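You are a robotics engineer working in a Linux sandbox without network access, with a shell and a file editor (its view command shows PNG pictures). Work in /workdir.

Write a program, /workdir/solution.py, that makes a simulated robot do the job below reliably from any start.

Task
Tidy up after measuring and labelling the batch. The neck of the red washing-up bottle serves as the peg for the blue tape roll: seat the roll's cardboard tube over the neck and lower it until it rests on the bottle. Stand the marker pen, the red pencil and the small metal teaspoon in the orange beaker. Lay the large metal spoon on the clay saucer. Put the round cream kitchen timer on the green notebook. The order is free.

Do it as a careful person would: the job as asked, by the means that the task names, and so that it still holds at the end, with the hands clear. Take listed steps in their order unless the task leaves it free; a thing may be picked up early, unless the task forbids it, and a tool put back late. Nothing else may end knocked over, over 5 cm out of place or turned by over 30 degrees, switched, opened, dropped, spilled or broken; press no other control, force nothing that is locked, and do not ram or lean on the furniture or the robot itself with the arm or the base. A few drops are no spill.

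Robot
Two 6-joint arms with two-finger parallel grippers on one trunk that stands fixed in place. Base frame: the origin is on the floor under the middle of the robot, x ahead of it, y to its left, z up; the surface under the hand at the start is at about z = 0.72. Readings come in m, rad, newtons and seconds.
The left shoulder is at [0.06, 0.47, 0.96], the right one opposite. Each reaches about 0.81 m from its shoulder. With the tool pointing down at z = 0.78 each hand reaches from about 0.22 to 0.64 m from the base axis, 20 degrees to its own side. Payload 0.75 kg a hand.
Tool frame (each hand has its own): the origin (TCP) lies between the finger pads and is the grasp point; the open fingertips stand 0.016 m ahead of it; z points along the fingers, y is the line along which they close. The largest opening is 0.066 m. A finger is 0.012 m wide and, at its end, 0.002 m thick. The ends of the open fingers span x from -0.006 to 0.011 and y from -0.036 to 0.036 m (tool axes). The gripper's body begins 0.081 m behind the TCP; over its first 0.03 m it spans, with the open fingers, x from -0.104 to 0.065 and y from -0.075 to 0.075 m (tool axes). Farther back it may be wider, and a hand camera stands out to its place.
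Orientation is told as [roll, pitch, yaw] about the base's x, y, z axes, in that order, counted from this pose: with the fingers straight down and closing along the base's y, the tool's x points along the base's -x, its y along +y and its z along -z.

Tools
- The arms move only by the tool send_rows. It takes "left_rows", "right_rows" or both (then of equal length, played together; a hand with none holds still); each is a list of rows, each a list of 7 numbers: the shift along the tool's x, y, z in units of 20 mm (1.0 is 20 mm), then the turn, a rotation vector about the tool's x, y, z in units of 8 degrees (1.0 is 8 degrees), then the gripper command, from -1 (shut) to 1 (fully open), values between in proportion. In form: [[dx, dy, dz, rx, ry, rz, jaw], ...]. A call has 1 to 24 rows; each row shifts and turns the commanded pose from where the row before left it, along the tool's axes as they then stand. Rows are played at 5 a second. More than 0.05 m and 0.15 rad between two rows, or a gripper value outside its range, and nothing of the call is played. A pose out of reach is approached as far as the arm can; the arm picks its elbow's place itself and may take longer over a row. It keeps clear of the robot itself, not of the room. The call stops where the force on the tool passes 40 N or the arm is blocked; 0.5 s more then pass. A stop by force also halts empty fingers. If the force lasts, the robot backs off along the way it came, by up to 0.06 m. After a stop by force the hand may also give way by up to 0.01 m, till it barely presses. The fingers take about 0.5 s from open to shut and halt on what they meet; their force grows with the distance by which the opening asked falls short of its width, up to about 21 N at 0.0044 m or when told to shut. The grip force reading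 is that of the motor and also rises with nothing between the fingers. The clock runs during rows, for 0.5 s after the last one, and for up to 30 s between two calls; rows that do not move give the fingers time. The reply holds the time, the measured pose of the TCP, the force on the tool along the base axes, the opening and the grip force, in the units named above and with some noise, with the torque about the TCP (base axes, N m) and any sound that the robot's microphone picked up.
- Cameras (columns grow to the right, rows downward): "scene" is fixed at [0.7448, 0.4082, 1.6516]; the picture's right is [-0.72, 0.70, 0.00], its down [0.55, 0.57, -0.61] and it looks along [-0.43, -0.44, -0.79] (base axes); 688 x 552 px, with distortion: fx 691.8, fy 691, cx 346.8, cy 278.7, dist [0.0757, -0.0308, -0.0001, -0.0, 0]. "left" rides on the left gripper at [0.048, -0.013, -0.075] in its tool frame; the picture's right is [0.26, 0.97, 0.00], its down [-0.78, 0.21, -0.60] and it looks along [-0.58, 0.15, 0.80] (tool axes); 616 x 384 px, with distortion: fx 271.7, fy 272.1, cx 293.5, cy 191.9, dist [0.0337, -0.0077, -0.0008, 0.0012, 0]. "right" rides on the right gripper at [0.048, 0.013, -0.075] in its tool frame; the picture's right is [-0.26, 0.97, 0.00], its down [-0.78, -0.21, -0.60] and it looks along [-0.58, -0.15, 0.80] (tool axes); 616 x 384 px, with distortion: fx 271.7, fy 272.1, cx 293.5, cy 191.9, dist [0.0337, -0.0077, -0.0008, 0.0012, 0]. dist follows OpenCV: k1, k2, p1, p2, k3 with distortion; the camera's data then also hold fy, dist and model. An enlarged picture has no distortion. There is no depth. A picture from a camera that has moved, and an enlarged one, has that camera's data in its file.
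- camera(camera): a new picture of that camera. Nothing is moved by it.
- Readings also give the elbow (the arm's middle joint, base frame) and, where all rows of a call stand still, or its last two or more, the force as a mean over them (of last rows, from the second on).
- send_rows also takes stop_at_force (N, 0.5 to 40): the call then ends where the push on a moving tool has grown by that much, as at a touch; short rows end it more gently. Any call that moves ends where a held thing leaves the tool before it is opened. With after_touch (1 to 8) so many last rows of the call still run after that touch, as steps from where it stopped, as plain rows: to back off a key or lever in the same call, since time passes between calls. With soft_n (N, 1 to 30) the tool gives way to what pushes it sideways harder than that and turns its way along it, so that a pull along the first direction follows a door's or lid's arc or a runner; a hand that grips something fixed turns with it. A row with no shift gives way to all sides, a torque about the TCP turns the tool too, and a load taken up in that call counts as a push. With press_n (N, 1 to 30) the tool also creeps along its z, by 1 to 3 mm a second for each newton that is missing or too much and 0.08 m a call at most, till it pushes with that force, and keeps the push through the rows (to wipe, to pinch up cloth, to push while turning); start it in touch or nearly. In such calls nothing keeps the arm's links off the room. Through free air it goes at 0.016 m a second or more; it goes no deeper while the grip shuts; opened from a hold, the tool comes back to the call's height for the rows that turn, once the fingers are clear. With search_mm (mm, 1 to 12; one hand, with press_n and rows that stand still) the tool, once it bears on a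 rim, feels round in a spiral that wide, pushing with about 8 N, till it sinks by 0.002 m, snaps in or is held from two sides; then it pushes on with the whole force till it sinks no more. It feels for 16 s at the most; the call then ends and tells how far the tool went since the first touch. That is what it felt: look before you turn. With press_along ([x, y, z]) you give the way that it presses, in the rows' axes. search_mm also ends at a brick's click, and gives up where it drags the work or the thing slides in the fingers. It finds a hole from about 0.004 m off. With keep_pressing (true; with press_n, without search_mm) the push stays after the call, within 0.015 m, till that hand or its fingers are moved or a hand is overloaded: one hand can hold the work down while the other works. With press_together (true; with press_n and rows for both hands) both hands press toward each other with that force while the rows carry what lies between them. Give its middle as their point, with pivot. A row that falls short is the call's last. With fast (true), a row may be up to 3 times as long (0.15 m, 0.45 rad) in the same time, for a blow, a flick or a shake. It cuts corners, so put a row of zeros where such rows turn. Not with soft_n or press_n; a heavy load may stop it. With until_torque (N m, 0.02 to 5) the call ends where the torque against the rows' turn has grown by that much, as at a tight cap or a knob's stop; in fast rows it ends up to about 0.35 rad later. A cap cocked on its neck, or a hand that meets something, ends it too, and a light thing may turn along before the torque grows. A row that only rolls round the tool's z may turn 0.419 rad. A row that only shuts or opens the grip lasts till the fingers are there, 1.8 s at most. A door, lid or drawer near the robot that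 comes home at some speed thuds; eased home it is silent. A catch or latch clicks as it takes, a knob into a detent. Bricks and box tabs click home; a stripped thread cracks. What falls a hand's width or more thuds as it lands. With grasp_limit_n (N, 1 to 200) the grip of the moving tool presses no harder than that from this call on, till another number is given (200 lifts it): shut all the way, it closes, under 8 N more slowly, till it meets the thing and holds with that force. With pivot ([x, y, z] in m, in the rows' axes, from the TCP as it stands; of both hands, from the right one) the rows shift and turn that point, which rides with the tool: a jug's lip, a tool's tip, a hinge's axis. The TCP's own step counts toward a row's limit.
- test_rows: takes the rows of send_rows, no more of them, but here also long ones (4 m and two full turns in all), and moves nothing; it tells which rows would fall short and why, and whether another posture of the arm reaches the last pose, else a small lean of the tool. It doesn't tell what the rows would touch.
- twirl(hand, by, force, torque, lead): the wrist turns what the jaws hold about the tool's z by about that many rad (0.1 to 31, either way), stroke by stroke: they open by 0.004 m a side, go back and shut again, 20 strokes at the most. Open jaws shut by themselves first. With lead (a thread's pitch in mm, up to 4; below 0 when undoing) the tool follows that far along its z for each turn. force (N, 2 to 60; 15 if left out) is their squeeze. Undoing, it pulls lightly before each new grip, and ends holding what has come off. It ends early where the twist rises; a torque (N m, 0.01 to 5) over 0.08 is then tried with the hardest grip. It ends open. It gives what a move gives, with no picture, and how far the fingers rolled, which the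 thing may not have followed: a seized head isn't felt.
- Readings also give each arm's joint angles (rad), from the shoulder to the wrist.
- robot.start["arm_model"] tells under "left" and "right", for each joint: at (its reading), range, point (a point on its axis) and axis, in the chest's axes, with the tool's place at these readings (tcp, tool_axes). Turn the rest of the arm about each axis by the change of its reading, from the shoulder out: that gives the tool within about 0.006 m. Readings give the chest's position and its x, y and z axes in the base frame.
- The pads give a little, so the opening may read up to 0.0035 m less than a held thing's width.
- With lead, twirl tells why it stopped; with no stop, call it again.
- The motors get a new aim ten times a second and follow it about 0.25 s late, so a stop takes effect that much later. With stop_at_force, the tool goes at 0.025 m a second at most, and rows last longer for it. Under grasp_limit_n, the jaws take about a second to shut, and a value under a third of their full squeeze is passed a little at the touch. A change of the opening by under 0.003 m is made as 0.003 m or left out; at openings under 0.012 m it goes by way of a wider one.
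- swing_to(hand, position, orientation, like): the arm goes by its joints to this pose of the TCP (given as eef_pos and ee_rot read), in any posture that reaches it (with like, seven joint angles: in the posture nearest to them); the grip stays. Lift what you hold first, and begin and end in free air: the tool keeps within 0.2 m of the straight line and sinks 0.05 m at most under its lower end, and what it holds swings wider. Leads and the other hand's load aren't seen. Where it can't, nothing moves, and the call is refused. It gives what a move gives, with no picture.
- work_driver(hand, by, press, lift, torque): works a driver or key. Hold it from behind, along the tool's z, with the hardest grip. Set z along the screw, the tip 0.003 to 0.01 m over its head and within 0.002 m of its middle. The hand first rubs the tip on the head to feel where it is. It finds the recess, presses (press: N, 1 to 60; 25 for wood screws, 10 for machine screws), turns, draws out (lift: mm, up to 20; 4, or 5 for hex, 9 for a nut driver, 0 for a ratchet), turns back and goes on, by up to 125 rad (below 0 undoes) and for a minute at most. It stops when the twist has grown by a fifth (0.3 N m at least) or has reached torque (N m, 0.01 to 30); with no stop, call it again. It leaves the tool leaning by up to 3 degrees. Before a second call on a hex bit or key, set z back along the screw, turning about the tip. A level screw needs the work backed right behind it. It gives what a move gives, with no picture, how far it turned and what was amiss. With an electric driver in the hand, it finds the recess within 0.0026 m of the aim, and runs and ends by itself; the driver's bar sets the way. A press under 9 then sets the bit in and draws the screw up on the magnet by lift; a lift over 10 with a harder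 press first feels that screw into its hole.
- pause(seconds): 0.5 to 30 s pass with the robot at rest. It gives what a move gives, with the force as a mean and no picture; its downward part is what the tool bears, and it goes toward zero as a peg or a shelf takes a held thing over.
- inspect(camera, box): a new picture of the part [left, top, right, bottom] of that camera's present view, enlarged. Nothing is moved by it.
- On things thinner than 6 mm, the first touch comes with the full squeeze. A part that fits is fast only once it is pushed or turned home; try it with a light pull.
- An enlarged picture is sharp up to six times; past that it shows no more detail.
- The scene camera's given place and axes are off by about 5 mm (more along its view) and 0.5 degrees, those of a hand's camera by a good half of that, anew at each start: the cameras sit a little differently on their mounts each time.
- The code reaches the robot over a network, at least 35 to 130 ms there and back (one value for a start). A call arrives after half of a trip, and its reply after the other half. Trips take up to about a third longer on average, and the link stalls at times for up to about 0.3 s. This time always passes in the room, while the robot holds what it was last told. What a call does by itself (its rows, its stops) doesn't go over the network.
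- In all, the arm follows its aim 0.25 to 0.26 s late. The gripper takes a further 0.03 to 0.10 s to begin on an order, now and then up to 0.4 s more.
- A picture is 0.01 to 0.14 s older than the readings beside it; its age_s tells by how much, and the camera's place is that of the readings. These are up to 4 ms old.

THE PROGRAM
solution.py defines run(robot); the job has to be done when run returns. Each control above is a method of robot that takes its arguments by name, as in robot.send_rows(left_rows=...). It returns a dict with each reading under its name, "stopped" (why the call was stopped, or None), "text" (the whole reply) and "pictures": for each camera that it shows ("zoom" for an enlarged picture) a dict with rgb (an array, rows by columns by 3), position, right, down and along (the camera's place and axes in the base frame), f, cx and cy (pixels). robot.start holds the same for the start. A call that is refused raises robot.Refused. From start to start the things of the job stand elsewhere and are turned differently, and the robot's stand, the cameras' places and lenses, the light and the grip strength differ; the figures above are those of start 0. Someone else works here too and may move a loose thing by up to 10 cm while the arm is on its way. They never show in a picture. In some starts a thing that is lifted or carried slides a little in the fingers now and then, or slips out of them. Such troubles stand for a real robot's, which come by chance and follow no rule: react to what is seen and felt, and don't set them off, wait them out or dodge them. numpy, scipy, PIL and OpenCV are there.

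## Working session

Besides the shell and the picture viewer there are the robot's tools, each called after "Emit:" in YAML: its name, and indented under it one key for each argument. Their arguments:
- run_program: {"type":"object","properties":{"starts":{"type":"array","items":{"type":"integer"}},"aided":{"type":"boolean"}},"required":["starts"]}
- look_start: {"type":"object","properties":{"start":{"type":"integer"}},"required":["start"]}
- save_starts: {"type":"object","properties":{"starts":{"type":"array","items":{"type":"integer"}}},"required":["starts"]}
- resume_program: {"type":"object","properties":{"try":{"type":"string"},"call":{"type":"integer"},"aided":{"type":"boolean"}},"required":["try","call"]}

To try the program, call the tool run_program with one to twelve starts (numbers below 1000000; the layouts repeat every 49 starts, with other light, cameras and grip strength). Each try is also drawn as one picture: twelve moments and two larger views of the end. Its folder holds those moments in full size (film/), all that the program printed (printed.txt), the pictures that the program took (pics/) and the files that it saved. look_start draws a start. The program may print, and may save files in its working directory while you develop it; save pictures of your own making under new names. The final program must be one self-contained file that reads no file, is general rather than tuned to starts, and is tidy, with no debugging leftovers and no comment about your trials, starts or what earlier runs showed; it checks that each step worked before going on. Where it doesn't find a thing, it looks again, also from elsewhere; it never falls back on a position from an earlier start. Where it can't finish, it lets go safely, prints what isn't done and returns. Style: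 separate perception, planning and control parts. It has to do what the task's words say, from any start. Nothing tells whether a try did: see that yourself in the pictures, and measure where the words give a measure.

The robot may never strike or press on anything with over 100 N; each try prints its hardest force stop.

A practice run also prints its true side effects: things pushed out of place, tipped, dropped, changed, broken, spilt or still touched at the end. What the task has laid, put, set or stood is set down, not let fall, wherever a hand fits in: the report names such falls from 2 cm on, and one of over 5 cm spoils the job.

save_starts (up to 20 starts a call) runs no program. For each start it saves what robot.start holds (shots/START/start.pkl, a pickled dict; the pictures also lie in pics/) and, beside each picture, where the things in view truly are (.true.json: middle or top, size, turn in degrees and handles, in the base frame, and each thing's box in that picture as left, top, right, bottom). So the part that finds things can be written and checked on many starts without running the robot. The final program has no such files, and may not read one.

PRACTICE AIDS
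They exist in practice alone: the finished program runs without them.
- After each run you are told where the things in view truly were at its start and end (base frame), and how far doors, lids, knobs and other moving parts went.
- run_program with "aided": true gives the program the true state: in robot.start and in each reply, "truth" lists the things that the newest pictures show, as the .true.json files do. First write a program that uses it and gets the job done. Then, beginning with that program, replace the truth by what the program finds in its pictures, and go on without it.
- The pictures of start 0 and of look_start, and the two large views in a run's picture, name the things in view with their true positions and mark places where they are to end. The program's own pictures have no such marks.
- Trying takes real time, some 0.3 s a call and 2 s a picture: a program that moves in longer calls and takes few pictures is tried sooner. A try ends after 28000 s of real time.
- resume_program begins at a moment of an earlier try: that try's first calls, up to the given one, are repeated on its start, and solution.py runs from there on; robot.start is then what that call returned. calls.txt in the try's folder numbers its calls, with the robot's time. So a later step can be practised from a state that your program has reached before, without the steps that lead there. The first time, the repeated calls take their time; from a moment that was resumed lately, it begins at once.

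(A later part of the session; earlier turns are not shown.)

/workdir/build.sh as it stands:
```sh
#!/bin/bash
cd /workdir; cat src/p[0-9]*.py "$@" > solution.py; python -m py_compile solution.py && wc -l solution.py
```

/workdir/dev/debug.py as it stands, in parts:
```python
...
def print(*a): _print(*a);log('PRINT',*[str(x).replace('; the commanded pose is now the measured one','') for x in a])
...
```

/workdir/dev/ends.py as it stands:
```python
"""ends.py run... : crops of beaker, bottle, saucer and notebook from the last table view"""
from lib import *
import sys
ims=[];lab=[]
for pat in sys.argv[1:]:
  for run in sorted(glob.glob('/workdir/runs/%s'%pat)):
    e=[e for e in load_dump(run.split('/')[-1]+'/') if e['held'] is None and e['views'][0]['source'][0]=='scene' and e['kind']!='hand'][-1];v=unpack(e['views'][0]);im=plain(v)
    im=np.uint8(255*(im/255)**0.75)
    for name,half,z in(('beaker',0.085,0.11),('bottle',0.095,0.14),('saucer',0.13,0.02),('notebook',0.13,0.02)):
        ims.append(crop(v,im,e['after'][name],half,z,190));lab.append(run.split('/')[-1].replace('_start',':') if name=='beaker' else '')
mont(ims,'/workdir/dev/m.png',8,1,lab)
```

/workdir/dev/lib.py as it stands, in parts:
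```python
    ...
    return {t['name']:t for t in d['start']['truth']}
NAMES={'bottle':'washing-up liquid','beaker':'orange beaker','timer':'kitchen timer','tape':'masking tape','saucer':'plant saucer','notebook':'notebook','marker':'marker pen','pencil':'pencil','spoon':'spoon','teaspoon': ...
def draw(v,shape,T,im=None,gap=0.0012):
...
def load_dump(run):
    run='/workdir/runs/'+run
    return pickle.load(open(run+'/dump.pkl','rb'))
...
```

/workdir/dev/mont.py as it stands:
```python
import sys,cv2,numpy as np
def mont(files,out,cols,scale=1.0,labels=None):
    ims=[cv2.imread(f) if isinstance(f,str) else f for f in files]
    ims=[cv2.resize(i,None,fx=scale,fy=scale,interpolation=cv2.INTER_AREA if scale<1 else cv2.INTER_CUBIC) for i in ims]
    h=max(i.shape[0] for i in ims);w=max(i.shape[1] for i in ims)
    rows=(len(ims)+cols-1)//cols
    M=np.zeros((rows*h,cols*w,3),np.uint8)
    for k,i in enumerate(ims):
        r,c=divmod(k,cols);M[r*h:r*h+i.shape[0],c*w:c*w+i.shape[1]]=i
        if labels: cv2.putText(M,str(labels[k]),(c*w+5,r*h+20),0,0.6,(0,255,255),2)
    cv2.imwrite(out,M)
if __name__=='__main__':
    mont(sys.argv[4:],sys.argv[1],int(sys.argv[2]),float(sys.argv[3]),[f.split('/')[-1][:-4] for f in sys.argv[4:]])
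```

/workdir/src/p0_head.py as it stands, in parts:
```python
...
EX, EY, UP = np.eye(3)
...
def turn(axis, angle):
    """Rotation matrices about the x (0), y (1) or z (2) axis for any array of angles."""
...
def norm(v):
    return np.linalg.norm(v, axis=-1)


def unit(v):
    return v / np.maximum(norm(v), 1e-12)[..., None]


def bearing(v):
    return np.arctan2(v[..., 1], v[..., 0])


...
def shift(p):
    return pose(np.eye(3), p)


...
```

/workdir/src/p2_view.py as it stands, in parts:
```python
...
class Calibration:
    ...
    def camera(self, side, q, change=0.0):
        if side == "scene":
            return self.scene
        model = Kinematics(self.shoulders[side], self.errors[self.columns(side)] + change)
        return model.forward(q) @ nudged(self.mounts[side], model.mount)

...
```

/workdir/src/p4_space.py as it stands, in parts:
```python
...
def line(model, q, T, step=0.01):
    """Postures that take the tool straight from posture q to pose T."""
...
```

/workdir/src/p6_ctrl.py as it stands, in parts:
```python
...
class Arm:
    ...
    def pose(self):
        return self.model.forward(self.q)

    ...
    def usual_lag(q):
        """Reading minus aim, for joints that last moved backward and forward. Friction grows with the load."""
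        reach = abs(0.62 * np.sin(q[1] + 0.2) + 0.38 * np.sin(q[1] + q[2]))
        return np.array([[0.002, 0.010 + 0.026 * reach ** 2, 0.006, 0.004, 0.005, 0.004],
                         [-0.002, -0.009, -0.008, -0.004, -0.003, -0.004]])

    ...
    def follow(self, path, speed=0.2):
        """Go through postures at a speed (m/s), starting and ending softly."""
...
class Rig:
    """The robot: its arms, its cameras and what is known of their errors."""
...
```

```bash
cd /workdir && for k in 2 3 5; do echo "== $k"; cat runs/022_start$k/log.txt | cut -c1-170; done; cd dev && python ends.py '022_*'
```

```text
== 2
  41    retake left moved -0,-0,-1
 115    retake right moved -0,-0,-0
 219 PLAN timer  right 0.3 [0.31 0.64 0.95]
 239   #3 track timer here 0.60/1.3 other 0.62 by 1 at 452,-202,0 yaw 0 moved 0.7  
 247    shut call 73 w 61.0 tcp 453,-206,26
 250    take call 74 w 61.0 true 445,-205,55 yaw -82.0 tilt 2 
 258   #4 in hand 0.57 resid 0,-3,0 tilt-0
 259   #4 track notebook here 0.89/1.3 other 0.97 by 2 at 284,-273,0 yaw 96 moved 1.2  
 269   #5 track notebook here 0.95/1.2 other 0.97 by 1 at 284,-274,0 yaw 96 moved 0.7  
 278    set_down call 86 w  true 285,-275,30 yaw -27.0 tilt 0 thought 284,-274,43
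 299   #6 confirm timer 0.85 at 284,-276,13 yaw 96 moved 2.6  
 302 PLAN tape  left 1.8 [0.54 0.07 0.59]
 328    shut call 111 w 17.3 tcp 372,76,25
 331    take call 112 w 17.3 true 355,124,51 yaw -116.0 tilt 2 
 343   #9 in hand 0.96 resid -1,-3,0 tilt+0 -> shift 0,-3,0 swing 1 resid 0,-1,1 tilt+0
 365    set_down call 126 w  true 569,45,139 yaw -162.0 tilt 12 thought 572,43,141
 381   #11 confirm tape 0.62 at 572,49,128 yaw 133 moved 10.6  true 569,45,139 yaw -162.0 tilt 12
 388 PLAN spoon  left 4.4 [0.08 0.9  1.  ]
 404   #12 track spoon here 0.94/1.0 other 0.94 by 3 at 212,207,0 yaw 71 moved 3.0  
 408 PLAN spoon  left 4.7 [0.13 0.94 1.  ]
 419   #13 track spoon here 0.95/0.9 other 0.95 by 5 at 213,209,0 yaw 70 moved 2.9  
 429   #14 track spoon here 0.83/0.7 other 0.87 by 6 at 213,209,0 yaw 70 moved 0.3  
 435    shut call 152 w 1.7 tcp 217,207,19
 438    take call 153 w 1.7 true 213,207,56 yaw 58.0 tilt 55 
 439 PLAN spoon  left 1.0 [0.74 0.7  0.98]
 453   #15 in hand 0.87 resid -2,-1,1 tilt-1 -> shift 3,-1,0 swing 0 resid 0,-1,0 tilt-1
 453   #15 track saucer here 0.92/0.9 other 0.91 by 0 at 423,303,0 yaw 0 moved 0.2  
 460   #16 track saucer here 0.87/0.9 other 0.85 by 1 at 423,303,0 yaw 0 moved 0.0  
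 469    set_down call 166 w  true 398,334,26 yaw -57.0 tilt 8 thought 399,334,23
 483   #17 confirm spoon 0.70 at 397,333,15 yaw -57 moved 8.8  true 398,334,26 yaw -57.0 tilt 8
 488 PLAN teaspoon  right 2.3 [0.27 0.36 0.  ]
 510   #19 track teaspoon here 0.42/0.8 other 0.64 by 62 at 357,-97,0 yaw -153 moved 0.0 DOUBT true 358,-97,7 yaw -154.0 tilt 0
 516   #20 track teaspoon here 0.44/0.8 other 0.61 by 61 at 357,-97,0 yaw -153 moved 0.0 DOUBT true 358,-97,7 yaw -154.0 tilt 0
 516 PRINT the teaspoon is not where it was
 537 PLAN teaspoon  right 2.3 [0.24 0.44 0.  ]
 563   #23 track teaspoon here 0.43/0.9 other 0.70 by 4 at 356,-97,0 yaw -151 moved 0.9  
 570    shut call 214 w 8.3 tcp 405,-77,18
 573    take call 215 w 8.2 true 352,-103,46 yaw -153.0 tilt 2 
 584   #24 in hand 0.93 resid -2,0,2 tilt+1
 596   #25 track beaker here 0.94/0.6 other 0.93 by 0 at 499,-70,0 yaw 0 moved 0.2  
 604    set_down call 229 w  true 496,-53,69 yaw -103.0 tilt 73 thought 481,-57,70
 626 PLAN marker  left 0.8 [0.57 0.47 0.18]
 653    shut call 257 w 16.0 tcp 276,11,18
 655    take call 258 w 16.0 true 328,16,46 yaw 0.0 tilt 2 
 667   #29 in hand 0.92 resid 1,-1,1 tilt+0 -> shift -0,2,1 swing -1 resid 1,1,1 tilt+1
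 689    set_down call 272 w  true 508,-73,68 yaw 96.0 tilt 83 thought 516,-74,67
 712 PLAN pencil  left 0.8 [0.39 0.63 0.28]
 739    shut call 296 w 6.3 tcp 264,-32,17
 741    take call 297 w 6.3 true 316,-26,38 yaw -178.0 tilt 1 
 753   #34 in hand 0.88 resid -1,-1,-2 tilt+0 -> shift -1,1,1 swing -0 resid -1,0,-0 tilt+1
 767   #35 track beaker here 0.58/0.4 other 0.79 by 16 at 504,-55,0 yaw 0 moved 15.8  true 505,-55,58 yaw -98.0 tilt 0
 775    set_down call 311 w  true 505,-62,84 yaw -35.0 tilt 68 thought 520,-69,81
 788   #36 track beaker here 0.94/0.4 other 0.94 by 0 at 504,-55,0 yaw 0 moved 0.0  
 790   #36 confirm teaspoon s 0.68/0.3 at 549,40,0 yaw -169 moved 147.2  true 507,-50,64 yaw -131.0 tilt 61
 823   #37 refine beaker s 0.75/2.0 at 504,-56,0 yaw 0 moved 1.1  
 857   #38 refine teaspoon s 0.40/2.2 at 490,-38,69 yaw -67 moved 147.7  true 507,-50,64 yaw -131.0 tilt 61
 857 end, calls 354 MB 496
== 3
  22   #0 find bottle s 0.52/0.8 DOUBT true 566,87,112 yaw -141.0 tilt 0
  35    retake left moved -0,-0,-1
 175 PLAN timer  right 0.3 [0.29 0.65 0.46]
 210    shut call 65 w 61.0 tcp 513,-246,28
 213    take call 66 w 61.0 true 512,-242,62 yaw -168.0 tilt 0 
 222   #4 in hand 0.61 resid 2,4,1 tilt-0
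 240    set_down call 78 w  true 344,-311,30 yaw -106.0 tilt 0 thought 342,-311,43
 256   #6 confirm timer 0.72 at 342,-311,13 yaw 94 moved 0.2  
 258 PLAN tape  left 1.7 [0.16 0.91 0.17]
 294    shut call 110 w 17.2 tcp 328,129,23
 297    take call 111 w 17.2 true 363,111,51 yaw -86.0 tilt 1 
 312   #9 in hand 0.95 resid 2,-2,-0 tilt-2 -> shift -1,-0,1 swing -0 resid 0,-2,-0 tilt-2
 333    set_down call 124 w  true 564,90,141 yaw -122.0 tilt 11 thought 564,86,140
 347   #11 confirm tape 0.79 at 564,85,128 yaw 44 moved 7.2  true 564,90,141 yaw -122.0 tilt 11
 350 PLAN spoon  left 0.8 [0.48 0.65 0.24]
 362   #12 track spoon at 246,58,0 yaw 87 moved 2.5  
 370   #13 track spoon here 0.58/1.5 other 0.71 by 14 at 246,58,0 yaw 87 moved 0.0 DOUBT true 248,56,9 yaw 88.0 tilt 0
 376   #14 track spoon here 0.57/1.5 other 0.72 by 23 at 246,58,0 yaw 87 moved 0.0 DOUBT true 248,56,9 yaw 88.0 tilt 0
 376 PRINT the spoon is not where it was
 395 PLAN spoon  left 0.9 [0.44 0.66 0.26]
 419   #17 track spoon here 0.57/1.5 other 0.69 by 13 at 246,55,0 yaw 88 moved 3.7  
 430    shut call 177 w 9.4 tcp 247,12,17
 433    take call 178 w 9.4 true 246,62,48 yaw 88.0 tilt 1 
 441   #18 in hand 0.94 resid 4,-1,-0 tilt+2 -> shift -1,2,0 swing 0 resid 3,0,-0 tilt+2
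 441   #18 track saucer at 417,238,0 yaw 0 moved 3.1  
 458    set_down call 190 w  true 400,206,26 yaw 63.0 tilt 8 thought 401,202,23
 472   #20 confirm spoon 0.79 at 397,204,15 yaw 62 moved 5.0  true 400,206,26 yaw 63.0 tilt 8
 476 PLAN teaspoon  right 0.3 [0.53 0.52 0.25]
 493   #21 track teaspoon at 376,-200,0 yaw -0 moved 2.9  
 512    shut call 219 w 8.2 tcp 324,-199,17
 515    take call 220 w 8.2 true 380,-199,55 yaw -1.0 tilt 2 
 529   #23 in hand 0.97 resid 1,-1,1 tilt+0
 552    set_down call 235 w  true 630,-81,68 yaw -155.0 tilt 67 thought 626,-81,70
 576 PLAN marker  right 2.7 [0.61 0.67 0.07]
 590   #26 track marker at 355,3,0 yaw 5 moved 2.4  
 607    shut call 264 w 15.5 tcp 302,-4,23
 609    take call 265 w 15.5 true 359,0,56 yaw 6.0 tilt 3 
 626   #28 in hand 0.92 resid -3,-1,-2 tilt-0
 650    set_down call 279 w  true 637,-97,72 yaw 99.0 tilt 90 thought 615,-79,65
 673 PLAN pencil  right 1.1 [0.37 0.53 0.42]
 689   #31 track pencil at 338,-92,0 yaw -15 moved 2.4  
 711    shut call 313 w 6.0 tcp 393,-105,16
 714    take call 314 w 6.0 true 340,-91,52 yaw -14.0 tilt 0 
 725   #33 in hand 0.99 resid -1,-1,1 tilt-1
 748    set_down call 328 w  true 630,-84,80 yaw 24.0 tilt 60 thought 630,-82,79
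 763 end, calls 339 MB 478
== 5
  32    retake left moved -0,0,-1
 102    retake right moved 0,0,0
 202 PLAN timer  right 0.3 [0.93 0.64 0.33]
 228    shut call 75 w 60.5 tcp 505,-162,26
 231    take call 76 w 60.5 true 506,-169,51 yaw 36.0 tilt 2 
 241   #4 in hand 0.94 resid 1,3,-4 tilt-0 -> shift 4,-0,4 swing 3 resid 2,4,2 tilt-1
 242   #4 track notebook here 0.98/0.8 other 0.98 by 1 at 359,-361,0 yaw 167 moved 0.4  
 253   #5 track notebook here 0.98/0.9 other 0.99 by 1 at 359,-361,0 yaw 167 moved 1.0  
 264    set_down call 87 w  true 360,-360,30 yaw -39.0 tilt 0 thought 359,-360,43
 279   #6 confirm timer 0.84 at 360,-360,13 yaw 167 moved 0.3  
 281 PLAN tape  left 2.3 [0.56 0.   0.4 ]
 307    shut call 109 w 20.5 tcp 404,112,23
 309    take call 110 w 18.0 true 386,159,50 yaw -161.0 tilt 4 
 320   #9 in hand 0.98 resid -1,-2,0 tilt+5 -> shift 0,-1,1 swing -3 resid -1,-1,1 tilt+2
 324   #10 in hand 0.98 resid -1,-1,1 tilt+1
 344    set_down call 126 w  true 657,90,137 yaw 146.0 tilt 31 thought 661,96,140
 360   #12 confirm tape 0.58 at 656,97,128 yaw 140 moved 16.5  true 659,91,137 yaw 146.0 tilt 30
 362 PLAN spoon  left 0.2 [0.65 0.57 0.2 ]
 373   #13 track spoon here 0.71/1.7 other 0.76 by 1 at 252,265,0 yaw 102 moved 0.2  
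 382   #14 track spoon here 0.71/1.6 other 0.72 by 2 at 251,264,0 yaw 102 moved 1.0  
 390    shut call 152 w 9.7 tcp 264,209,17
 392    take call 153 w 9.7 true 251,268,53 yaw 102.0 tilt 1 
 396 PRINT the left arm was stopped: stopped in row 7 (left hand): the held thing left the tool
 400    retake left moved -0,0,-1
 415   #15 track spoon here 0.10/1.0 other 0.83 by 57 at 306,280,0 yaw 93 moved 56.9  true 312,279,9 yaw 92.0 tilt 14
 456   #16 refine spoon s 0.71/3.3 at 307,280,0 yaw 94 moved 2.0  
 458 PLAN spoon  left 0.1 [0.54 0.51 0.15]
 482   #18 track spoon here 0.78/1.5 other 0.78 by 1 at 306,279,0 yaw 95 moved 1.0  
 490    shut call 198 w 9.7 tcp 312,224,15
 493    take call 199 w 9.7 true 309,283,53 yaw 92.0 tilt 13 
 500   #19 in hand 0.87 resid 0,1,1 tilt+8
 500   #19 track saucer here 0.84/0.9 other 0.84 by 0 at 396,363,0 yaw 0 moved 0.1  
 510   #20 track saucer here 0.80/1.0 other 0.82 by 2 at 396,363,0 yaw 0 moved 0.0  
 519    set_down call 211 w  true 400,323,26 yaw 83.0 tilt 8 thought 393,323,23
 532   #21 confirm spoon 0.86 at 394,326,15 yaw 83 moved 6.7  true 400,323,26 yaw 83.0 tilt 8
 537 PLAN teaspoon  left 0.2 [0.63 0.53 0.38]
 566    shut call 241 w 7.9 tcp 336,-42,15
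 569    take call 242 w 7.9 true 335,-90,43 yaw -93.0 tilt 3 
 584   #24 in hand 0.95 resid -2,-0,1 tilt+0 -> shift -3,2,-1 swing -0 resid -4,-1,-2 tilt+0
 604    set_down call 257 w  true 586,-30,68 yaw 142.0 tilt 68 thought 587,-26,71
 624 PLAN marker  left 1.6 [0.53 0.58 0.21]
 655    shut call 288 w 18.7 tcp 364,22,20
 657    take call 289 w 18.7 true 423,26,48 yaw -179.0 tilt 1 
 673   #29 in hand 0.96 resid -0,2,-0 tilt-1
 692    set_down call 303 w  true 586,-15,67 yaw -34.0 tilt 62 thought 584,-11,65
 712 PLAN pencil  right 1.0 [0.41 0.41 0.45]
 741    shut call 332 w 5.8 tcp 266,20,16
 743    take call 333 w 5.8 true 260,-38,43 yaw -97.0 tilt 2 
 754   #34 in hand 0.83 resid 2,2,0 tilt+2
 765   #35 track beaker here 0.89/0.6 other 0.88 by 1 at 574,-14,0 yaw 0 moved 0.2  
 774    set_down call 347 w  true 581,5,80 yaw -147.0 tilt 63 thought 589,-9,79
 789 end, calls 358 MB 481
```

View /workdir/dev/m.png

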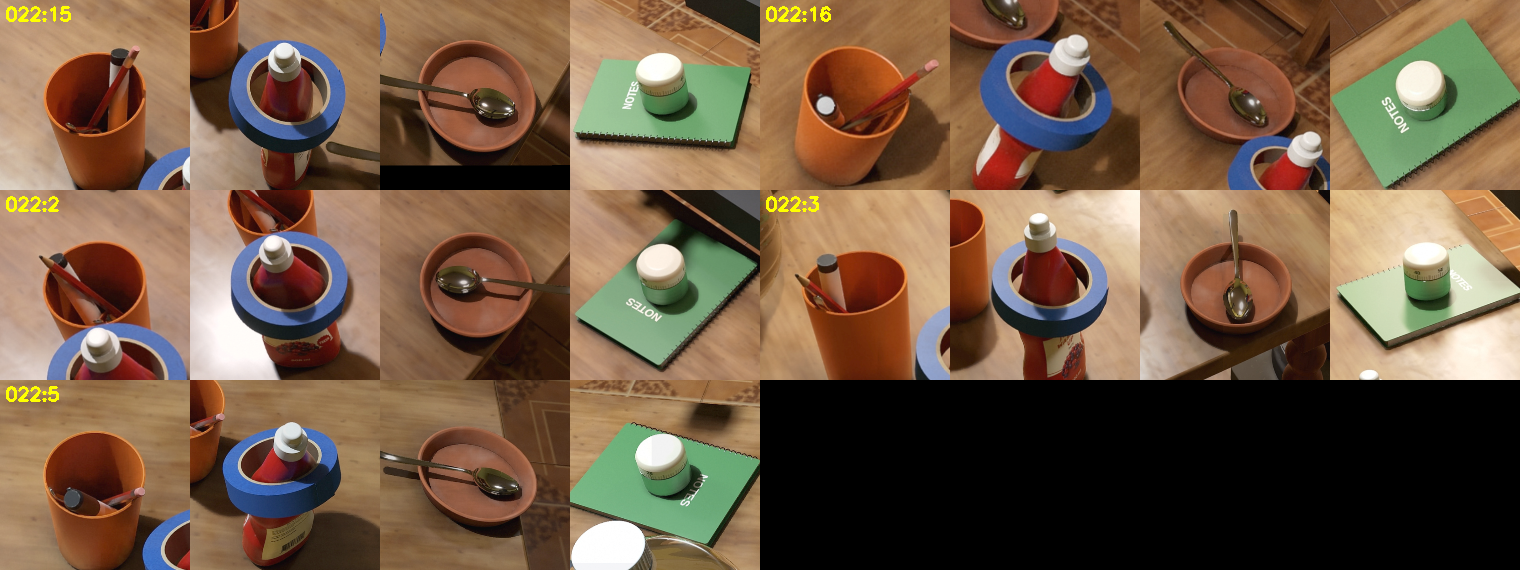

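```bash
cd /workdir && grep -H "confirm tape" runs/01[5-9]*/log.txt runs/02*/log.txt | sed 's/runs.//; s/.log.txt//' | cut -c1-150; grep -H -A8 "PLAN tape" runs/022_start1[56]/log.txt | cut -c18-170; cat dev/show.py
```

```text
018_start0: 326   #11 confirm tape 0.78 at 601,-8,128 yaw 44 moved 0.1  
018_start12: 356   #11 confirm tape 0.78 at 555,195,128 yaw 3 moved 1.4  
018_start17: 335   #11 confirm tape 0.70 at 528,180,128 yaw 142 moved 2.4  
018_start4: 312   #11 confirm tape 0.90 at 629,99,128 yaw 142 moved 0.5  
018_start6: 742   #16 confirm tape 0.95 at 594,144,128 yaw 83 moved 2.6  
019_start0: 262   #11 confirm tape 0.75 at 597,-7,128 yaw 50 moved 2.4  
019_start1: 547   #28 confirm tape 0.65 at 591,231,128 yaw 100 moved 0.7  
019_start7: 282   #12 confirm tape 0.94 at 634,95,128 yaw 168 moved 0.9  
019_start8: 556   #29 confirm tape 0.79 at 495,183,128 yaw 91 moved 3.0  
020_start10: 323   #15 confirm tape 0.84 at 600,124,128 yaw 15 moved 0.5  
020_start11: 253   #12 confirm tape 0.81 at 567,191,128 yaw 64 moved 1.0  
020_start13: 302   #11 confirm tape 0.72 at 559,30,128 yaw 97 moved 7.3  true 564,26,139 yaw -4.0 tilt 9
020_start14: 237   #11 confirm tape 0.80 at 527,93,128 yaw 17 moved 1.3  
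020_start9: 278   #12 confirm tape 0.77 at 626,205,128 yaw 102 moved 5.5  true 628,207,138 yaw 156.0 tilt 10
022_start15: 382   #11 confirm tape 0.75 at 620,31,128 yaw 27 moved 9.0  true 619,38,139 yaw -116.0 tilt 10
022_start16: 392   #11 confirm tape 0.69 at 659,157,128 yaw 112 moved 4.9  true 665,154,138 yaw 178.0 tilt 8
022_start2: 381   #11 confirm tape 0.62 at 572,49,128 yaw 133 moved 10.6  true 569,45,139 yaw -162.0 tilt 12
022_start3: 347   #11 confirm tape 0.79 at 564,85,128 yaw 44 moved 7.2  true 564,90,141 yaw -122.0 tilt 11
022_start5: 360   #12 confirm tape 0.58 at 656,97,128 yaw 140 moved 16.5  true 659,91,137 yaw 146.0 tilt 30
log.txt: 303 PLAN tape  left 2.1 [0.83 1.   0.7 ]
log.txt- 330    shut call 123 w 20.8 tcp 448,40,25
log.txt- 333    take call 124 w 18.9 true 405,23,45 yaw 180.0 tilt 4 
log.txt- 342   #9 in hand 0.95 resid 3,1,-2 tilt+7 -> shift 1,1,2 swing -1 resid 2,1,-0 tilt+5
log.txt- 364    set_down call 138 w  true 619,38,139 yaw -116.0 tilt 10 thought 620,35,140
log.txt- 382   #11 confirm tape 0.75 at 620,31,128 yaw 27 moved 9.0  true 619,38,139 yaw -116.0 tilt 10
log.txt- 385 PLAN spoon  left 2.1 [0.26 0.78 1.  ]
log.txt- 411    shut call 166 w 6.5 tcp 242,-78,19
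log.txt- 414    take call 167 w 6.5 true 237,-69,45 yaw 89.0 tilt 1 

log.txt: 306 PLAN tape  left 1.7 [0.14 0.08 0.85]
log.txt- 330    shut call 112 w 18.9 tcp 390,146,24
log.txt- 333    take call 113 w 18.9 true 426,121,50 yaw 91.0 tilt 1 
log.txt- 349   #9 in hand 0.99 resid -3,-1,1 tilt+0 -> shift 1,-2,-1 swing 1 resid -1,-0,1 tilt+0
log.txt- 372    set_down call 127 w  true 668,158,139 yaw 177.0 tilt 10 thought 660,152,141
log.txt- 392   #11 confirm tape 0.69 at 659,157,128 yaw 112 moved 4.9  true 665,154,138 yaw 178.0 tilt 8
log.txt- 393 PLAN spoon  left 0.1 [0.55 0.49 0.13]
log.txt- 412   #13 track spoon at 270,181,0 yaw -94 moved 2.1  
log.txt- 420    shut call 157 w 10.3 tcp 273,234,16
"""show.py run:dumps:thing[:half[:p]] ...  -> m.png (p = plain, without outlines)"""
from lib import *
import sys
SH=all_shapes();ims=[];lab=[];C={}
for a in sys.argv[1:]:
    run,ns,name,*r=a.split(':')
    if run not in C: C[run]=load_dump(run)
    for n in map(int,ns.split(',')):
        e=C[run][n];P=dict(e.get('after',e['poses']))
        if 'in_hand' in e: P[e['held']]=e['in_hand']
        T=P.get(name,e['poses'].get(name))
        for p in e['views'][:2]:
            v=unpack(p);im=plain(v)
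            if len(r)<2:
                for m in {name,e['held']}|{g for g,h in e['hosts'].items() if h==name}:
                    if m in P: draw(v,SH[m],P[m],im)
            hand=v.source[0]!='scene'
            ims.append(cv2.resize(im[:,116:500],(350,350)) if hand else crop(v,im,T,float(r[0]) if r else 0.11,SH[name].height*0.6,350));lab.append('%s#%d'%(run[4:],n))
mont(ims,'m.png',min(4,len(ims)),1,lab)
```

```bash
cd /workdir/dev && python show.py 022_start2:19,20:teaspoon 022_start3:13,14:spoon
```

```text
(no output)
```

View /workdir/dev/m.png

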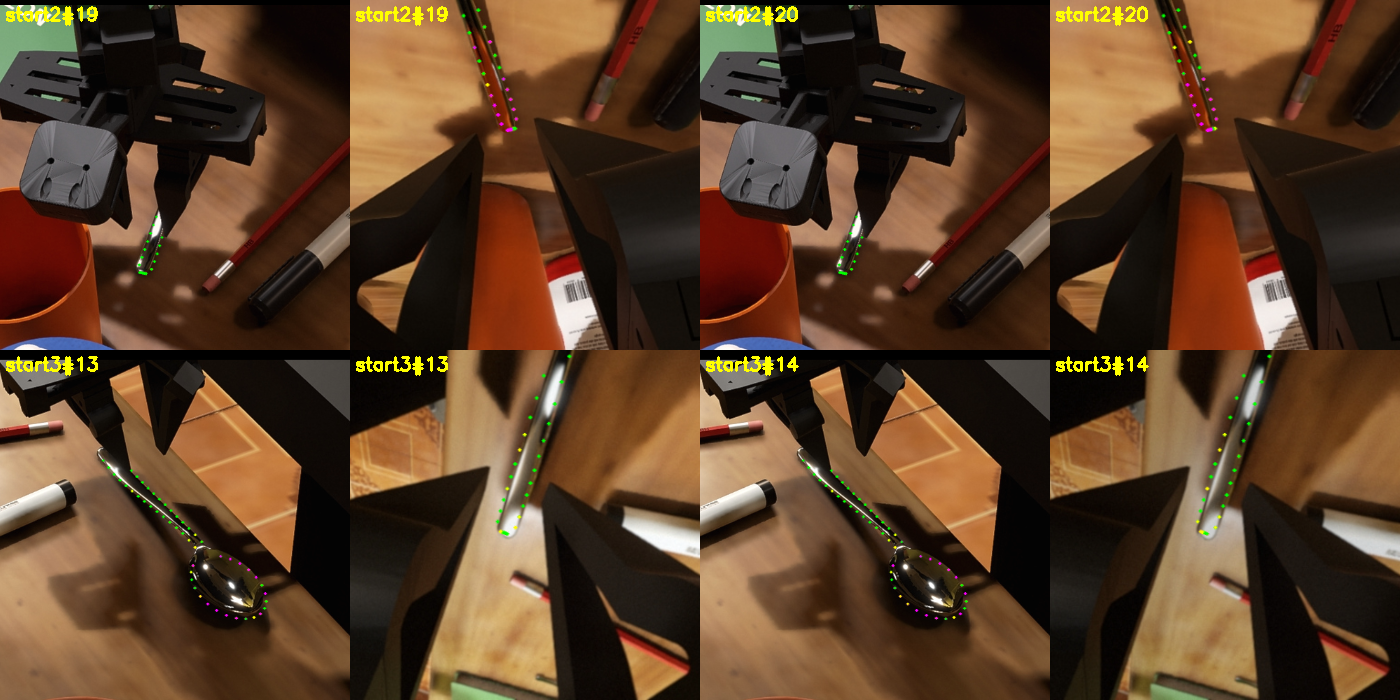

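```bash
cd /workdir/dev && cat > t46.py <<'EOF'
from lib import *
import glob,os
for run in sorted(glob.glob('/workdir/runs/01[6-9]_*')+glob.glob('/workdir/runs/02*')):
    run=os.path.basename(run)
    try: D=load_dump(run)
    except Exception: continue
    if not D or 'masking tape' not in D[-1]['truth']: continue
    tr=D[-1]['truth'];t=tr['masking tape'];b=tr['washing-up liquid']
    hs=[e for e in D if e['held']=='tape']
    if not hs: continue
    e=hs[-1];side=min(e['tools'],key=lambda s:norm(e['tools'][s][:3,3]-e['poses']['tape'][:3,3]));tool=e['tools'][side]
    R=turn(2,np.radians(b['yaw']));off=(np.subtract(t['centre'],b['centre']))@R
    g=(tool[:3,3]-e['poses']['tape'][:3,3])@R
    eo=(e['poses']['tape'][:3,3]-e['poses']['bottle'][:3,3])@R
    tt=e['truth']['masking tape'];to=np.subtract(tt['centre'],e['truth']['washing-up liquid']['centre'])@R
    print(run,'tilt',t['tilt'],'z %.0f'%(1000*t['centre'][2]),'off(wide,narrow)',np.round(off[:2]*1000),'grip bearing from wide %.0f'%np.degrees(bearing(g)),'last look: thought',np.round(eo[:2]*1000),'true',np.round(to[:2]*1000),'tilt',tt['tilt'])
EOF
python t46.py
```

```text
018_start12 tilt 5 z 859 off(wide,narrow) [-2.  0.] grip bearing from wide 66 last look: thought [ 1. -2.] true [-0. -2.] tilt 1
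018_start17 tilt 6 z 859 off(wide,narrow) [-1. -2.] grip bearing from wide -82 last look: thought [-0. -1.] true [ 0. -1.] tilt 3
018_start4 tilt 1 z 861 off(wide,narrow) [0. 0.] grip bearing from wide -77 last look: thought [-0. -0.] true [-2. -1.] tilt 1
018_start6 tilt 6 z 860 off(wide,narrow) [-2. -0.] grip bearing from wide -70 last look: thought [ 2. -1.] true [ 1. -1.] tilt 2
019_start0 tilt 7 z 861 off(wide,narrow) [ 1. -3.] grip bearing from wide -111 last look: thought [-1. -2.] true [-0. -3.] tilt 0
019_start1 tilt 7 z 858 off(wide,narrow) [ 1. -1.] grip bearing from wide -12 last look: thought [-0. -0.] true [1. 1.] tilt 4
019_start7 tilt 3 z 860 off(wide,narrow) [-1. -0.] grip bearing from wide 71 last look: thought [-1. -1.] true [-1. -1.] tilt 1
019_start8 tilt 6 z 861 off(wide,narrow) [-0.  3.] grip bearing from wide 65 last look: thought [0. 2.] true [-0.  2.] tilt 1
020_start10 tilt 4 z 859 off(wide,narrow) [-1. -1.] grip bearing from wide 72 last look: thought [1. 3.] true [-1.  1.] tilt 1
020_start11 tilt 0 z 861 off(wide,narrow) [0. 0.] grip bearing from wide -108 last look: thought [ 1. -1.] true [ 1. -0.] tilt 2
020_start13 tilt 9 z 859 off(wide,narrow) [2. 0.] grip bearing from wide 102 last look: thought [-1.  3.] true [-1.  3.] tilt 4
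020_start14 tilt 5 z 860 off(wide,narrow) [-1. -3.] grip bearing from wide 78 last look: thought [1. 1.] true [-0. -1.] tilt 0
020_start9 tilt 10 z 858 off(wide,narrow) [ 3. -4.] grip bearing from wide -72 last look: thought [-1.  1.] true [11. -4.] tilt 2
022_start15 tilt 10 z 859 off(wide,narrow) [-2.  1.] grip bearing from wide 67 last look: thought [ 0. -1.] true [ 3. -1.] tilt 5
022_start16 tilt 8 z 858 off(wide,narrow) [3. 1.] grip bearing from wide 121 last look: thought [ 0. -2.] true [-1. -2.] tilt 2
022_start2 tilt 12 z 859 off(wide,narrow) [3. 2.] grip bearing from wide 109 last look: thought [ 0. -0.] true [-3. -2.] tilt 9
022_start3 tilt 11 z 861 off(wide,narrow) [-0. -4.] grip bearing from wide -112 last look: thought [-1.  1.] true [1. 1.] tilt 2
022_start5 tilt 30 z 857 off(wide,narrow) [-1. -8.] grip bearing from wide -65 last look: thought [1. 0.] true [ 1. -1.] tilt 1
```

```bash
cd /workdir/runs/022_start5 && ls; sed -n 116,130p calls.txt | cut -c1-420; ls /workdir/dev
```

```text
calls.txt
dump.pkl
film
film.png
log.txt
pics
printed.txt
solution.py
116 222.7 s inspect
117 223.8 s send_rows
118 226.5 s send_rows
119 227.3 s send_rows
120 228.1 s send_rows
121 228.2 s camera
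122 228.6 s inspect
123 230.4 s send_rows
124 231.2 s send_rows
125 232.4 s send_rows
126 234.8 s send_rows
127 240.4 s send_rows
128 242.0 s send_rows
129 243.3 s send_rows
130 243.4 s inspect
__pycache__
b.png
chk.py
collect.py
data
debug.py
diffs.pkl
e1.py
e2.py
e3.py
ed.py
ends.py
fitk.py
found.pkl
g.png
gauge.pkl
geo.py
h.png
inhand.pkl
kin.py
lib.py
m.png
m0.png
m1.png
m12.png
m6.png
mkdata.py
mont.py
mos.png
o1.txt
o2.txt
par.sh
r1.pkl
r2.pkl
reg.py
show.py
t1.py
t10.py
t11.py
t12.py
t13.py
t14.py
t15.py
t16.py
t17.py
t18.py
t19.py
t2.py
t20.py
t21.py
t22.py
t23.py
t24.py
t25.py
t26.py
t27.py
t28.py
t29.py
t3.py
t30.py
t31.py
t32.py
t33.py
t34.py
t35.py
t36.py
t37.py
t38.py
t39.py
t4.py
t40.py
t41.py
t42.py
t43.py
t44.py
t45.py
t46.py
t5.py
t6.py
t7.py
t8.py
t9.py
timer.pkl
z10.png
z3.png
```

```bash
cd /workdir && cat > solution.py <<'EOF'
import numpy as np
def run(robot):
    s=robot.start
    print('tcp',s['left_eef_pos'],s['left_ee_rot'],s['left_contact_force'],s['left_gripper_width'])
    r=robot.inspect(camera='scene',box=[150,280,330,424])
    r=robot.camera(camera='scene')
    for t in r['truth']:
        if t['name'] in('masking tape','washing-up liquid'): print(t['name'],t['centre'],t['yaw'],t['tilt'])
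EOF
```

```text
(no output)
```

Emit:
resume_program:
  try: "022_start5"
  call: 123
  aided: true

```text
start 5: the program ran to its end; ended at 231 s after 2 calls; force stops 0; side effects: masking tape is still touched; picture: runs/023_start5/film.png
truly, at the start (base frame, m): kitchen timer middle [0.511, -0.165, 0.737], turned 36.0 degrees; notebook middle [0.358, -0.365, 0.726], turned -13.0 degrees; spoon middle [0.256, 0.264, 0.729], turned 101.0 degrees; plant saucer middle [0.401, 0.363, 0.734], turned 95.0 degrees; marker pen middle [0.426, 0.024, 0.729], turned -179.0 degrees; orange beaker middle [0.578, -0.016, 0.778], turned -177.0 degrees; pencil middle [0.261, -0.035, 0.724], turned -98.0 degrees; teaspoon middle [0.339, -0.096, 0.727], turned -94.0 degrees; masking tape middle [0.389, 0.153, 0.732], turned -159.0 degrees; washing-up liquid middle [0.666, 0.095, 0.832], turned -50.0 degrees; dial middle [0.511, -0.165, 0.768], turned to 0.0 degrees (shut 0.0, open 355.0)
truly, at the end (base frame, m): kitchen timer middle [0.36, -0.36, 0.75], turned -39.0 degrees; notebook middle [0.358, -0.365, 0.726], turned -13.0 degrees; spoon middle [0.256, 0.264, 0.729], turned 101.0 degrees; plant saucer middle [0.401, 0.363, 0.734], turned 95.0 degrees; marker pen middle [0.426, 0.024, 0.729], turned -179.0 degrees; orange beaker middle [0.578, -0.016, 0.778], turned -177.0 degrees; pencil middle [0.261, -0.035, 0.724], turned -98.0 degrees; teaspoon middle [0.339, -0.096, 0.727], turned -94.0 degrees; masking tape middle [0.667, 0.095, 0.865], turned 149.0 degrees; washing-up liquid middle [0.666, 0.095, 0.832], turned -50.0 degrees; wide funnel middle [0.86, 0.1, 0.788], turned -90.0 degrees; big vinegar bottle middle [0.731, -0.207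, 0.913], turned -46.0 degrees; pestle middle [0.814, 0.313, 0.814], turned -44.0 degrees; mortar middle [0.839, 0.289, 0.765], turned -70.0 degrees; dial middle [0.36, -0.36, 0.781], turned to 0.0 degrees (shut 0.0, open 355.0); white bottle cap middle [0.731, -0.207, 1.099], turned -46.0 degrees
truly, parts that move: dial turns from 0 (shut) to 355 (open) degrees: 0 at the start, 0 to 0 on the way, 0 at the end
tcp [0.642, 0.0498, 0.8848] [-0.054, -0.934, -0.426] [3.0, -4.2, 3.7] 0.018
masking tape [0.667, 0.095, 0.865] 149.0 1
washing-up liquid [0.666, 0.095, 0.832] -50.0 0
```

Emit:
resume_program:
  try: "022_start5"
  call: 124
  aided: true

```text
start 5: the program ran to its end; ended at 231 s after 2 calls; force stops 0; side effects: masking tape is still touched; picture: runs/024_start5/film.png
truly, at the start (base frame, m): kitchen timer middle [0.511, -0.165, 0.737], turned 36.0 degrees; notebook middle [0.358, -0.365, 0.726], turned -13.0 degrees; spoon middle [0.256, 0.264, 0.729], turned 101.0 degrees; plant saucer middle [0.401, 0.363, 0.734], turned 95.0 degrees; marker pen middle [0.426, 0.024, 0.729], turned -179.0 degrees; orange beaker middle [0.578, -0.016, 0.778], turned -177.0 degrees; pencil middle [0.261, -0.035, 0.724], turned -98.0 degrees; teaspoon middle [0.339, -0.096, 0.727], turned -94.0 degrees; masking tape middle [0.389, 0.153, 0.732], turned -159.0 degrees; washing-up liquid middle [0.666, 0.095, 0.832], turned -50.0 degrees; dial middle [0.511, -0.165, 0.768], turned to 0.0 degrees (shut 0.0, open 355.0)
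truly, at the end (base frame, m): kitchen timer middle [0.36, -0.36, 0.75], turned -39.0 degrees; notebook middle [0.358, -0.365, 0.726], turned -13.0 degrees; spoon middle [0.256, 0.264, 0.729], turned 101.0 degrees; plant saucer middle [0.401, 0.363, 0.734], turned 95.0 degrees; marker pen middle [0.426, 0.024, 0.729], turned -179.0 degrees; orange beaker middle [0.578, -0.016, 0.778], turned -177.0 degrees; pencil middle [0.261, -0.035, 0.724], turned -98.0 degrees; teaspoon middle [0.339, -0.096, 0.727], turned -94.0 degrees; masking tape middle [0.666, 0.096, 0.863], turned 149.0 degrees; washing-up liquid middle [0.666, 0.095, 0.833], turned -50.0 degrees; wide funnel middle [0.86, 0.1, 0.788], turned -90.0 degrees; big vinegar bottle middle [0.731, -0.207, 0.913], turned -46.0 degrees; pestle middle [0.814, 0.313, 0.814], turned -44.0 degrees; dial middle [0.36, -0.36, 0.781], turned to 0.0 degrees (shut 0.0, open 355.0); white bottle cap middle [0.731, -0.207, 1.099], turned -46.0 degrees
truly, parts that move: dial turns from 0 (shut) to 355 (open) degrees: 0 at the start, 0 to 0 on the way, 0 at the end
tcp [0.6406, 0.0509, 0.8806] [-0.051, -0.925, -0.429] [0.5, -1.2, 1.8] 0.018
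masking tape [0.666, 0.096, 0.863] 149.0 1
washing-up liquid [0.666, 0.095, 0.833] -50.0 0
```

Emit:
resume_program:
  try: "022_start5"
  call: 125
  aided: true

```text
start 5: the program ran to its end; ended at 233 s after 2 calls; force stops 0; side effects: none; picture: runs/025_start5/film.png
truly, at the start (base frame, m): kitchen timer middle [0.511, -0.165, 0.737], turned 36.0 degrees; notebook middle [0.358, -0.365, 0.726], turned -13.0 degrees; spoon middle [0.256, 0.264, 0.729], turned 101.0 degrees; plant saucer middle [0.401, 0.363, 0.734], turned 95.0 degrees; marker pen middle [0.426, 0.024, 0.729], turned -179.0 degrees; orange beaker middle [0.578, -0.016, 0.778], turned -177.0 degrees; pencil middle [0.261, -0.035, 0.724], turned -98.0 degrees; teaspoon middle [0.339, -0.096, 0.727], turned -94.0 degrees; masking tape middle [0.389, 0.153, 0.732], turned -159.0 degrees; washing-up liquid middle [0.666, 0.095, 0.832], turned -50.0 degrees; dial middle [0.511, -0.165, 0.768], turned to 0.0 degrees (shut 0.0, open 355.0)
truly, at the end (base frame, m): kitchen timer middle [0.36, -0.36, 0.75], turned -39.0 degrees; notebook middle [0.358, -0.365, 0.726], turned -13.0 degrees; spoon middle [0.256, 0.264, 0.729], turned 101.0 degrees; plant saucer middle [0.401, 0.363, 0.734], turned 95.0 degrees; marker pen middle [0.426, 0.024, 0.729], turned -179.0 degrees; orange beaker middle [0.578, -0.016, 0.778], turned -177.0 degrees; pencil middle [0.261, -0.035, 0.724], turned -98.0 degrees; teaspoon middle [0.339, -0.096, 0.727], turned -94.0 degrees; masking tape middle [0.665, 0.096, 0.86], turned 149.0 degrees; washing-up liquid middle [0.666, 0.095, 0.832], turned -51.0 degrees; wide funnel middle [0.86, 0.1, 0.788], turned -90.0 degrees; big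 vinegar bottle middle [0.731, -0.207, 0.913], turned -46.0 degrees; pestle middle [0.814, 0.313, 0.814], turned -44.0 degrees; dial middle [0.36, -0.36, 0.781], turned to 0.0 degrees (shut 0.0, open 355.0); white bottle cap middle [0.731, -0.207, 1.099], turned -46.0 degrees
truly, parts that move: dial turns from 0 (shut) to 355 (open) degrees: 0 at the start, 0 to 0 on the way, 0 at the end
tcp [0.6405, 0.0509, 0.8803] [-0.051, -0.925, -0.431] [-2.2, 1.2, 2.2] 0.0241
masking tape [0.665, 0.096, 0.86] 149.0 3
washing-up liquid [0.666, 0.095, 0.832] -51.0 0
```

```bash
cd /workdir && cat > dev/probe.py <<'EOF'
def run(robot):
    rig=Rig(robot);arm=rig.arms['left'];arm.jaw=2*0.024/0.066-1
    arm.aim=arm.q-arm.usual_lag(arm.q).mean(0)
    T0=arm.pose;out=unit((T0[:3,3]-[0.666,0.095,0])*[1,1,0]);out=unit(T0[:3,1]*[1,1,0])*np.sign(out@T0[:3,1]);tan=np.cross(UP,out)
    def tell(tag):
        d=arm.pose[:3,3]-T0[:3,3];r=robot.camera(camera='scene');t=[t for t in r['truth'] if t['name']=='masking tape'][0]
        print(tag,'out %.1f tan %.1f up %.1f'%(1000*d@out,1000*d@tan,1000*d[2]),t['centre'],t['tilt'],np.round(arm.q-arm.aim,3))
    print(np.round(arm.q,2))
    path=[arm.q]
    for T in (shift(UP*0.03+0.003*out)@T0,shift(UP*0.045+0.03*out)@T0): path+=list(line(arm.model,path[-1],T))
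    play=arm.play
    def slow(aims):
        for k,a in enumerate(aims): play(a[None]);tell(k)
    arm.play=slow;arm.follow(path[1:],0.06)
EOF
./build.sh dev/probe.py
```

```text
2106 solution.py
```

Emit:
resume_program:
  try: "022_start5"
  call: 125
  aided: true

```text
start 5: the program crashed; ended at 232 s after 0 calls; force stops 0; side effects: none; picture: runs/026_start5/film.png
truly, at the start (base frame, m): kitchen timer middle [0.511, -0.165, 0.737], turned 36.0 degrees; notebook middle [0.358, -0.365, 0.726], turned -13.0 degrees; spoon middle [0.256, 0.264, 0.729], turned 101.0 degrees; plant saucer middle [0.401, 0.363, 0.734], turned 95.0 degrees; marker pen middle [0.426, 0.024, 0.729], turned -179.0 degrees; orange beaker middle [0.578, -0.016, 0.778], turned -177.0 degrees; pencil middle [0.261, -0.035, 0.724], turned -98.0 degrees; teaspoon middle [0.339, -0.096, 0.727], turned -94.0 degrees; masking tape middle [0.389, 0.153, 0.732], turned -159.0 degrees; washing-up liquid middle [0.666, 0.095, 0.832], turned -50.0 degrees; dial middle [0.511, -0.165, 0.768], turned to 0.0 degrees (shut 0.0, open 355.0)
truly, at the end (base frame, m): kitchen timer middle [0.36, -0.36, 0.75], turned -39.0 degrees; notebook middle [0.358, -0.365, 0.726], turned -13.0 degrees; spoon middle [0.256, 0.264, 0.729], turned 101.0 degrees; plant saucer middle [0.401, 0.363, 0.734], turned 95.0 degrees; marker pen middle [0.426, 0.024, 0.729], turned -179.0 degrees; orange beaker middle [0.578, -0.016, 0.778], turned -177.0 degrees; pencil middle [0.261, -0.035, 0.724], turned -98.0 degrees; teaspoon middle [0.339, -0.096, 0.727], turned -94.0 degrees; masking tape middle [0.665, 0.096, 0.86], turned 149.0 degrees; washing-up liquid middle [0.666,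 0.095, 0.832], turned -51.0 degrees; wide funnel middle [0.86, 0.1, 0.788], turned -90.0 degrees; big vinegar bottle middle [0.731, -0.207, 0.913], turned -46.0 degrees; pestle middle [0.814, 0.313, 0.814], turned -44.0 degrees; dial middle [0.36, -0.36, 0.781], turned to 0.0 degrees (shut 0.0, open 355.0); white bottle cap middle [0.731, -0.207, 1.099], turned -46.0 degrees
truly, parts that move: dial turns from 0 (shut) to 355 (open) degrees: 0 at the start, 0 to 0 on the way, 0 at the end
Traceback (most recent call last):
  File "solution.py", line 2094, in run
    rig=Rig(robot);arm=rig.arms['left'];arm.jaw=2*0.024/0.066-1
  File "solution.py", line 1741, in __init__
    mounts = {side: inverse(arm.read_pose) @ told_pose(pictures[side]) for side, arm in self.arms.items()}
                                                       ~~~~~~~~^^^^^^
KeyError: 'left'
```

```bash
cd /workdir && sed -i "s/rig=Rig(robot);arm=rig.arms\['left'\]/rig=Rig.__new__(Rig);rig.robot=robot;rig.reply=robot.start;arm=Arm(rig,'left')/" dev/probe.py && ./build.sh dev/probe.py
```

```text
2106 solution.py
```

Emit:
resume_program:
  try: "022_start5"
  call: 125
  aided: true

```text
start 5: the program ran to its end; ended at 241 s after 18 calls; force stops 0; side effects: none; picture: runs/027_start5/film.png
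truly, at the start (base frame, m): kitchen timer middle [0.511, -0.165, 0.737], turned 36.0 degrees; notebook middle [0.358, -0.365, 0.726], turned -13.0 degrees; spoon middle [0.256, 0.264, 0.729], turned 101.0 degrees; plant saucer middle [0.401, 0.363, 0.734], turned 95.0 degrees; marker pen middle [0.426, 0.024, 0.729], turned -179.0 degrees; orange beaker middle [0.578, -0.016, 0.778], turned -177.0 degrees; pencil middle [0.261, -0.035, 0.724], turned -98.0 degrees; teaspoon middle [0.339, -0.096, 0.727], turned -94.0 degrees; masking tape middle [0.389, 0.153, 0.732], turned -159.0 degrees; washing-up liquid middle [0.666, 0.095, 0.832], turned -50.0 degrees; dial middle [0.511, -0.165, 0.768], turned to 0.0 degrees (shut 0.0, open 355.0)
truly, at the end (base frame, m): kitchen timer middle [0.36, -0.36, 0.75], turned -39.0 degrees; notebook middle [0.358, -0.365, 0.726], turned -13.0 degrees; spoon middle [0.256, 0.264, 0.729], turned 101.0 degrees; plant saucer middle [0.401, 0.363, 0.734], turned 95.0 degrees; marker pen middle [0.426, 0.024, 0.729], turned -179.0 degrees; orange beaker middle [0.578, -0.016, 0.778], turned -177.0 degrees; pencil middle [0.261, -0.035, 0.724], turned -98.0 degrees; teaspoon middle [0.339, -0.096, 0.727], turned -94.0 degrees; masking tape middle [0.665, 0.096, 0.86], turned 149.0 degrees; washing-up liquid middle [0.666, 0.095, 0.832], turned -51.0 degrees; big vinegar bottle middle [0.731, -0.207, 0.913], turned -46.0 degrees; wide funnel middle [0.86, 0.1, 0.788], turned -90.0 degrees; white bottle cap middle [0.731, -0.207, 1.099], turned -46.0 degrees; pestle middle [0.814, 0.313, 0.814], turned -44.0 degrees; dial middle [0.36, -0.36, 0.781], turned to 0.0 degrees (shut 0.0, open 355.0)
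truly, parts that move: dial turns from 0 (shut) to 355 (open) degrees: 0 at the start, 0 to 0 on the way, 0 at the end
[-0.66  0.91  0.98  0.4   0.35 -0.52]
0 out -0.8 tan -0.9 up -1.0 [0.665, 0.096, 0.86] 3 [ 0.     0.034  0.009  0.009 -0.    -0.012]
1 out 0.4 tan -1.5 up -0.3 [0.665, 0.096, 0.86] 3 [ 0.003  0.042  0.009 -0.005 -0.002 -0.   ]
2 out 1.2 tan -2.4 up 2.8 [0.665, 0.096, 0.86] 3 [ 0.003  0.052  0.012 -0.003 -0.005  0.001]
3 out 3.2 tan -2.1 up 14.2 [0.665, 0.096, 0.86] 3 [ 0.003  0.051  0.012 -0.004 -0.004  0.001]
4 out 10.8 tan -1.7 up 21.3 [0.665, 0.096, 0.86] 3 [ 0.002  0.007  0.009 -0.004 -0.001  0.001]
5 out 16.7 tan -1.7 up 24.8 [0.665, 0.096, 0.86] 3 [ 0.004  0.006  0.011 -0.006 -0.002  0.002]
6 out 24.5 tan -1.6 up 29.0 [0.665, 0.096, 0.86] 3 [ 0.002  0.006  0.009 -0.006 -0.     0.001]
7 out 27.6 tan -1.1 up 30.9 [0.665, 0.096, 0.86] 3 [ 0.003  0.008  0.007 -0.008 -0.     0.006]
8 out 29.4 tan -0.8 up 30.9 [0.665, 0.096, 0.86] 3 [ 0.002  0.012  0.004 -0.005  0.001  0.002]
```

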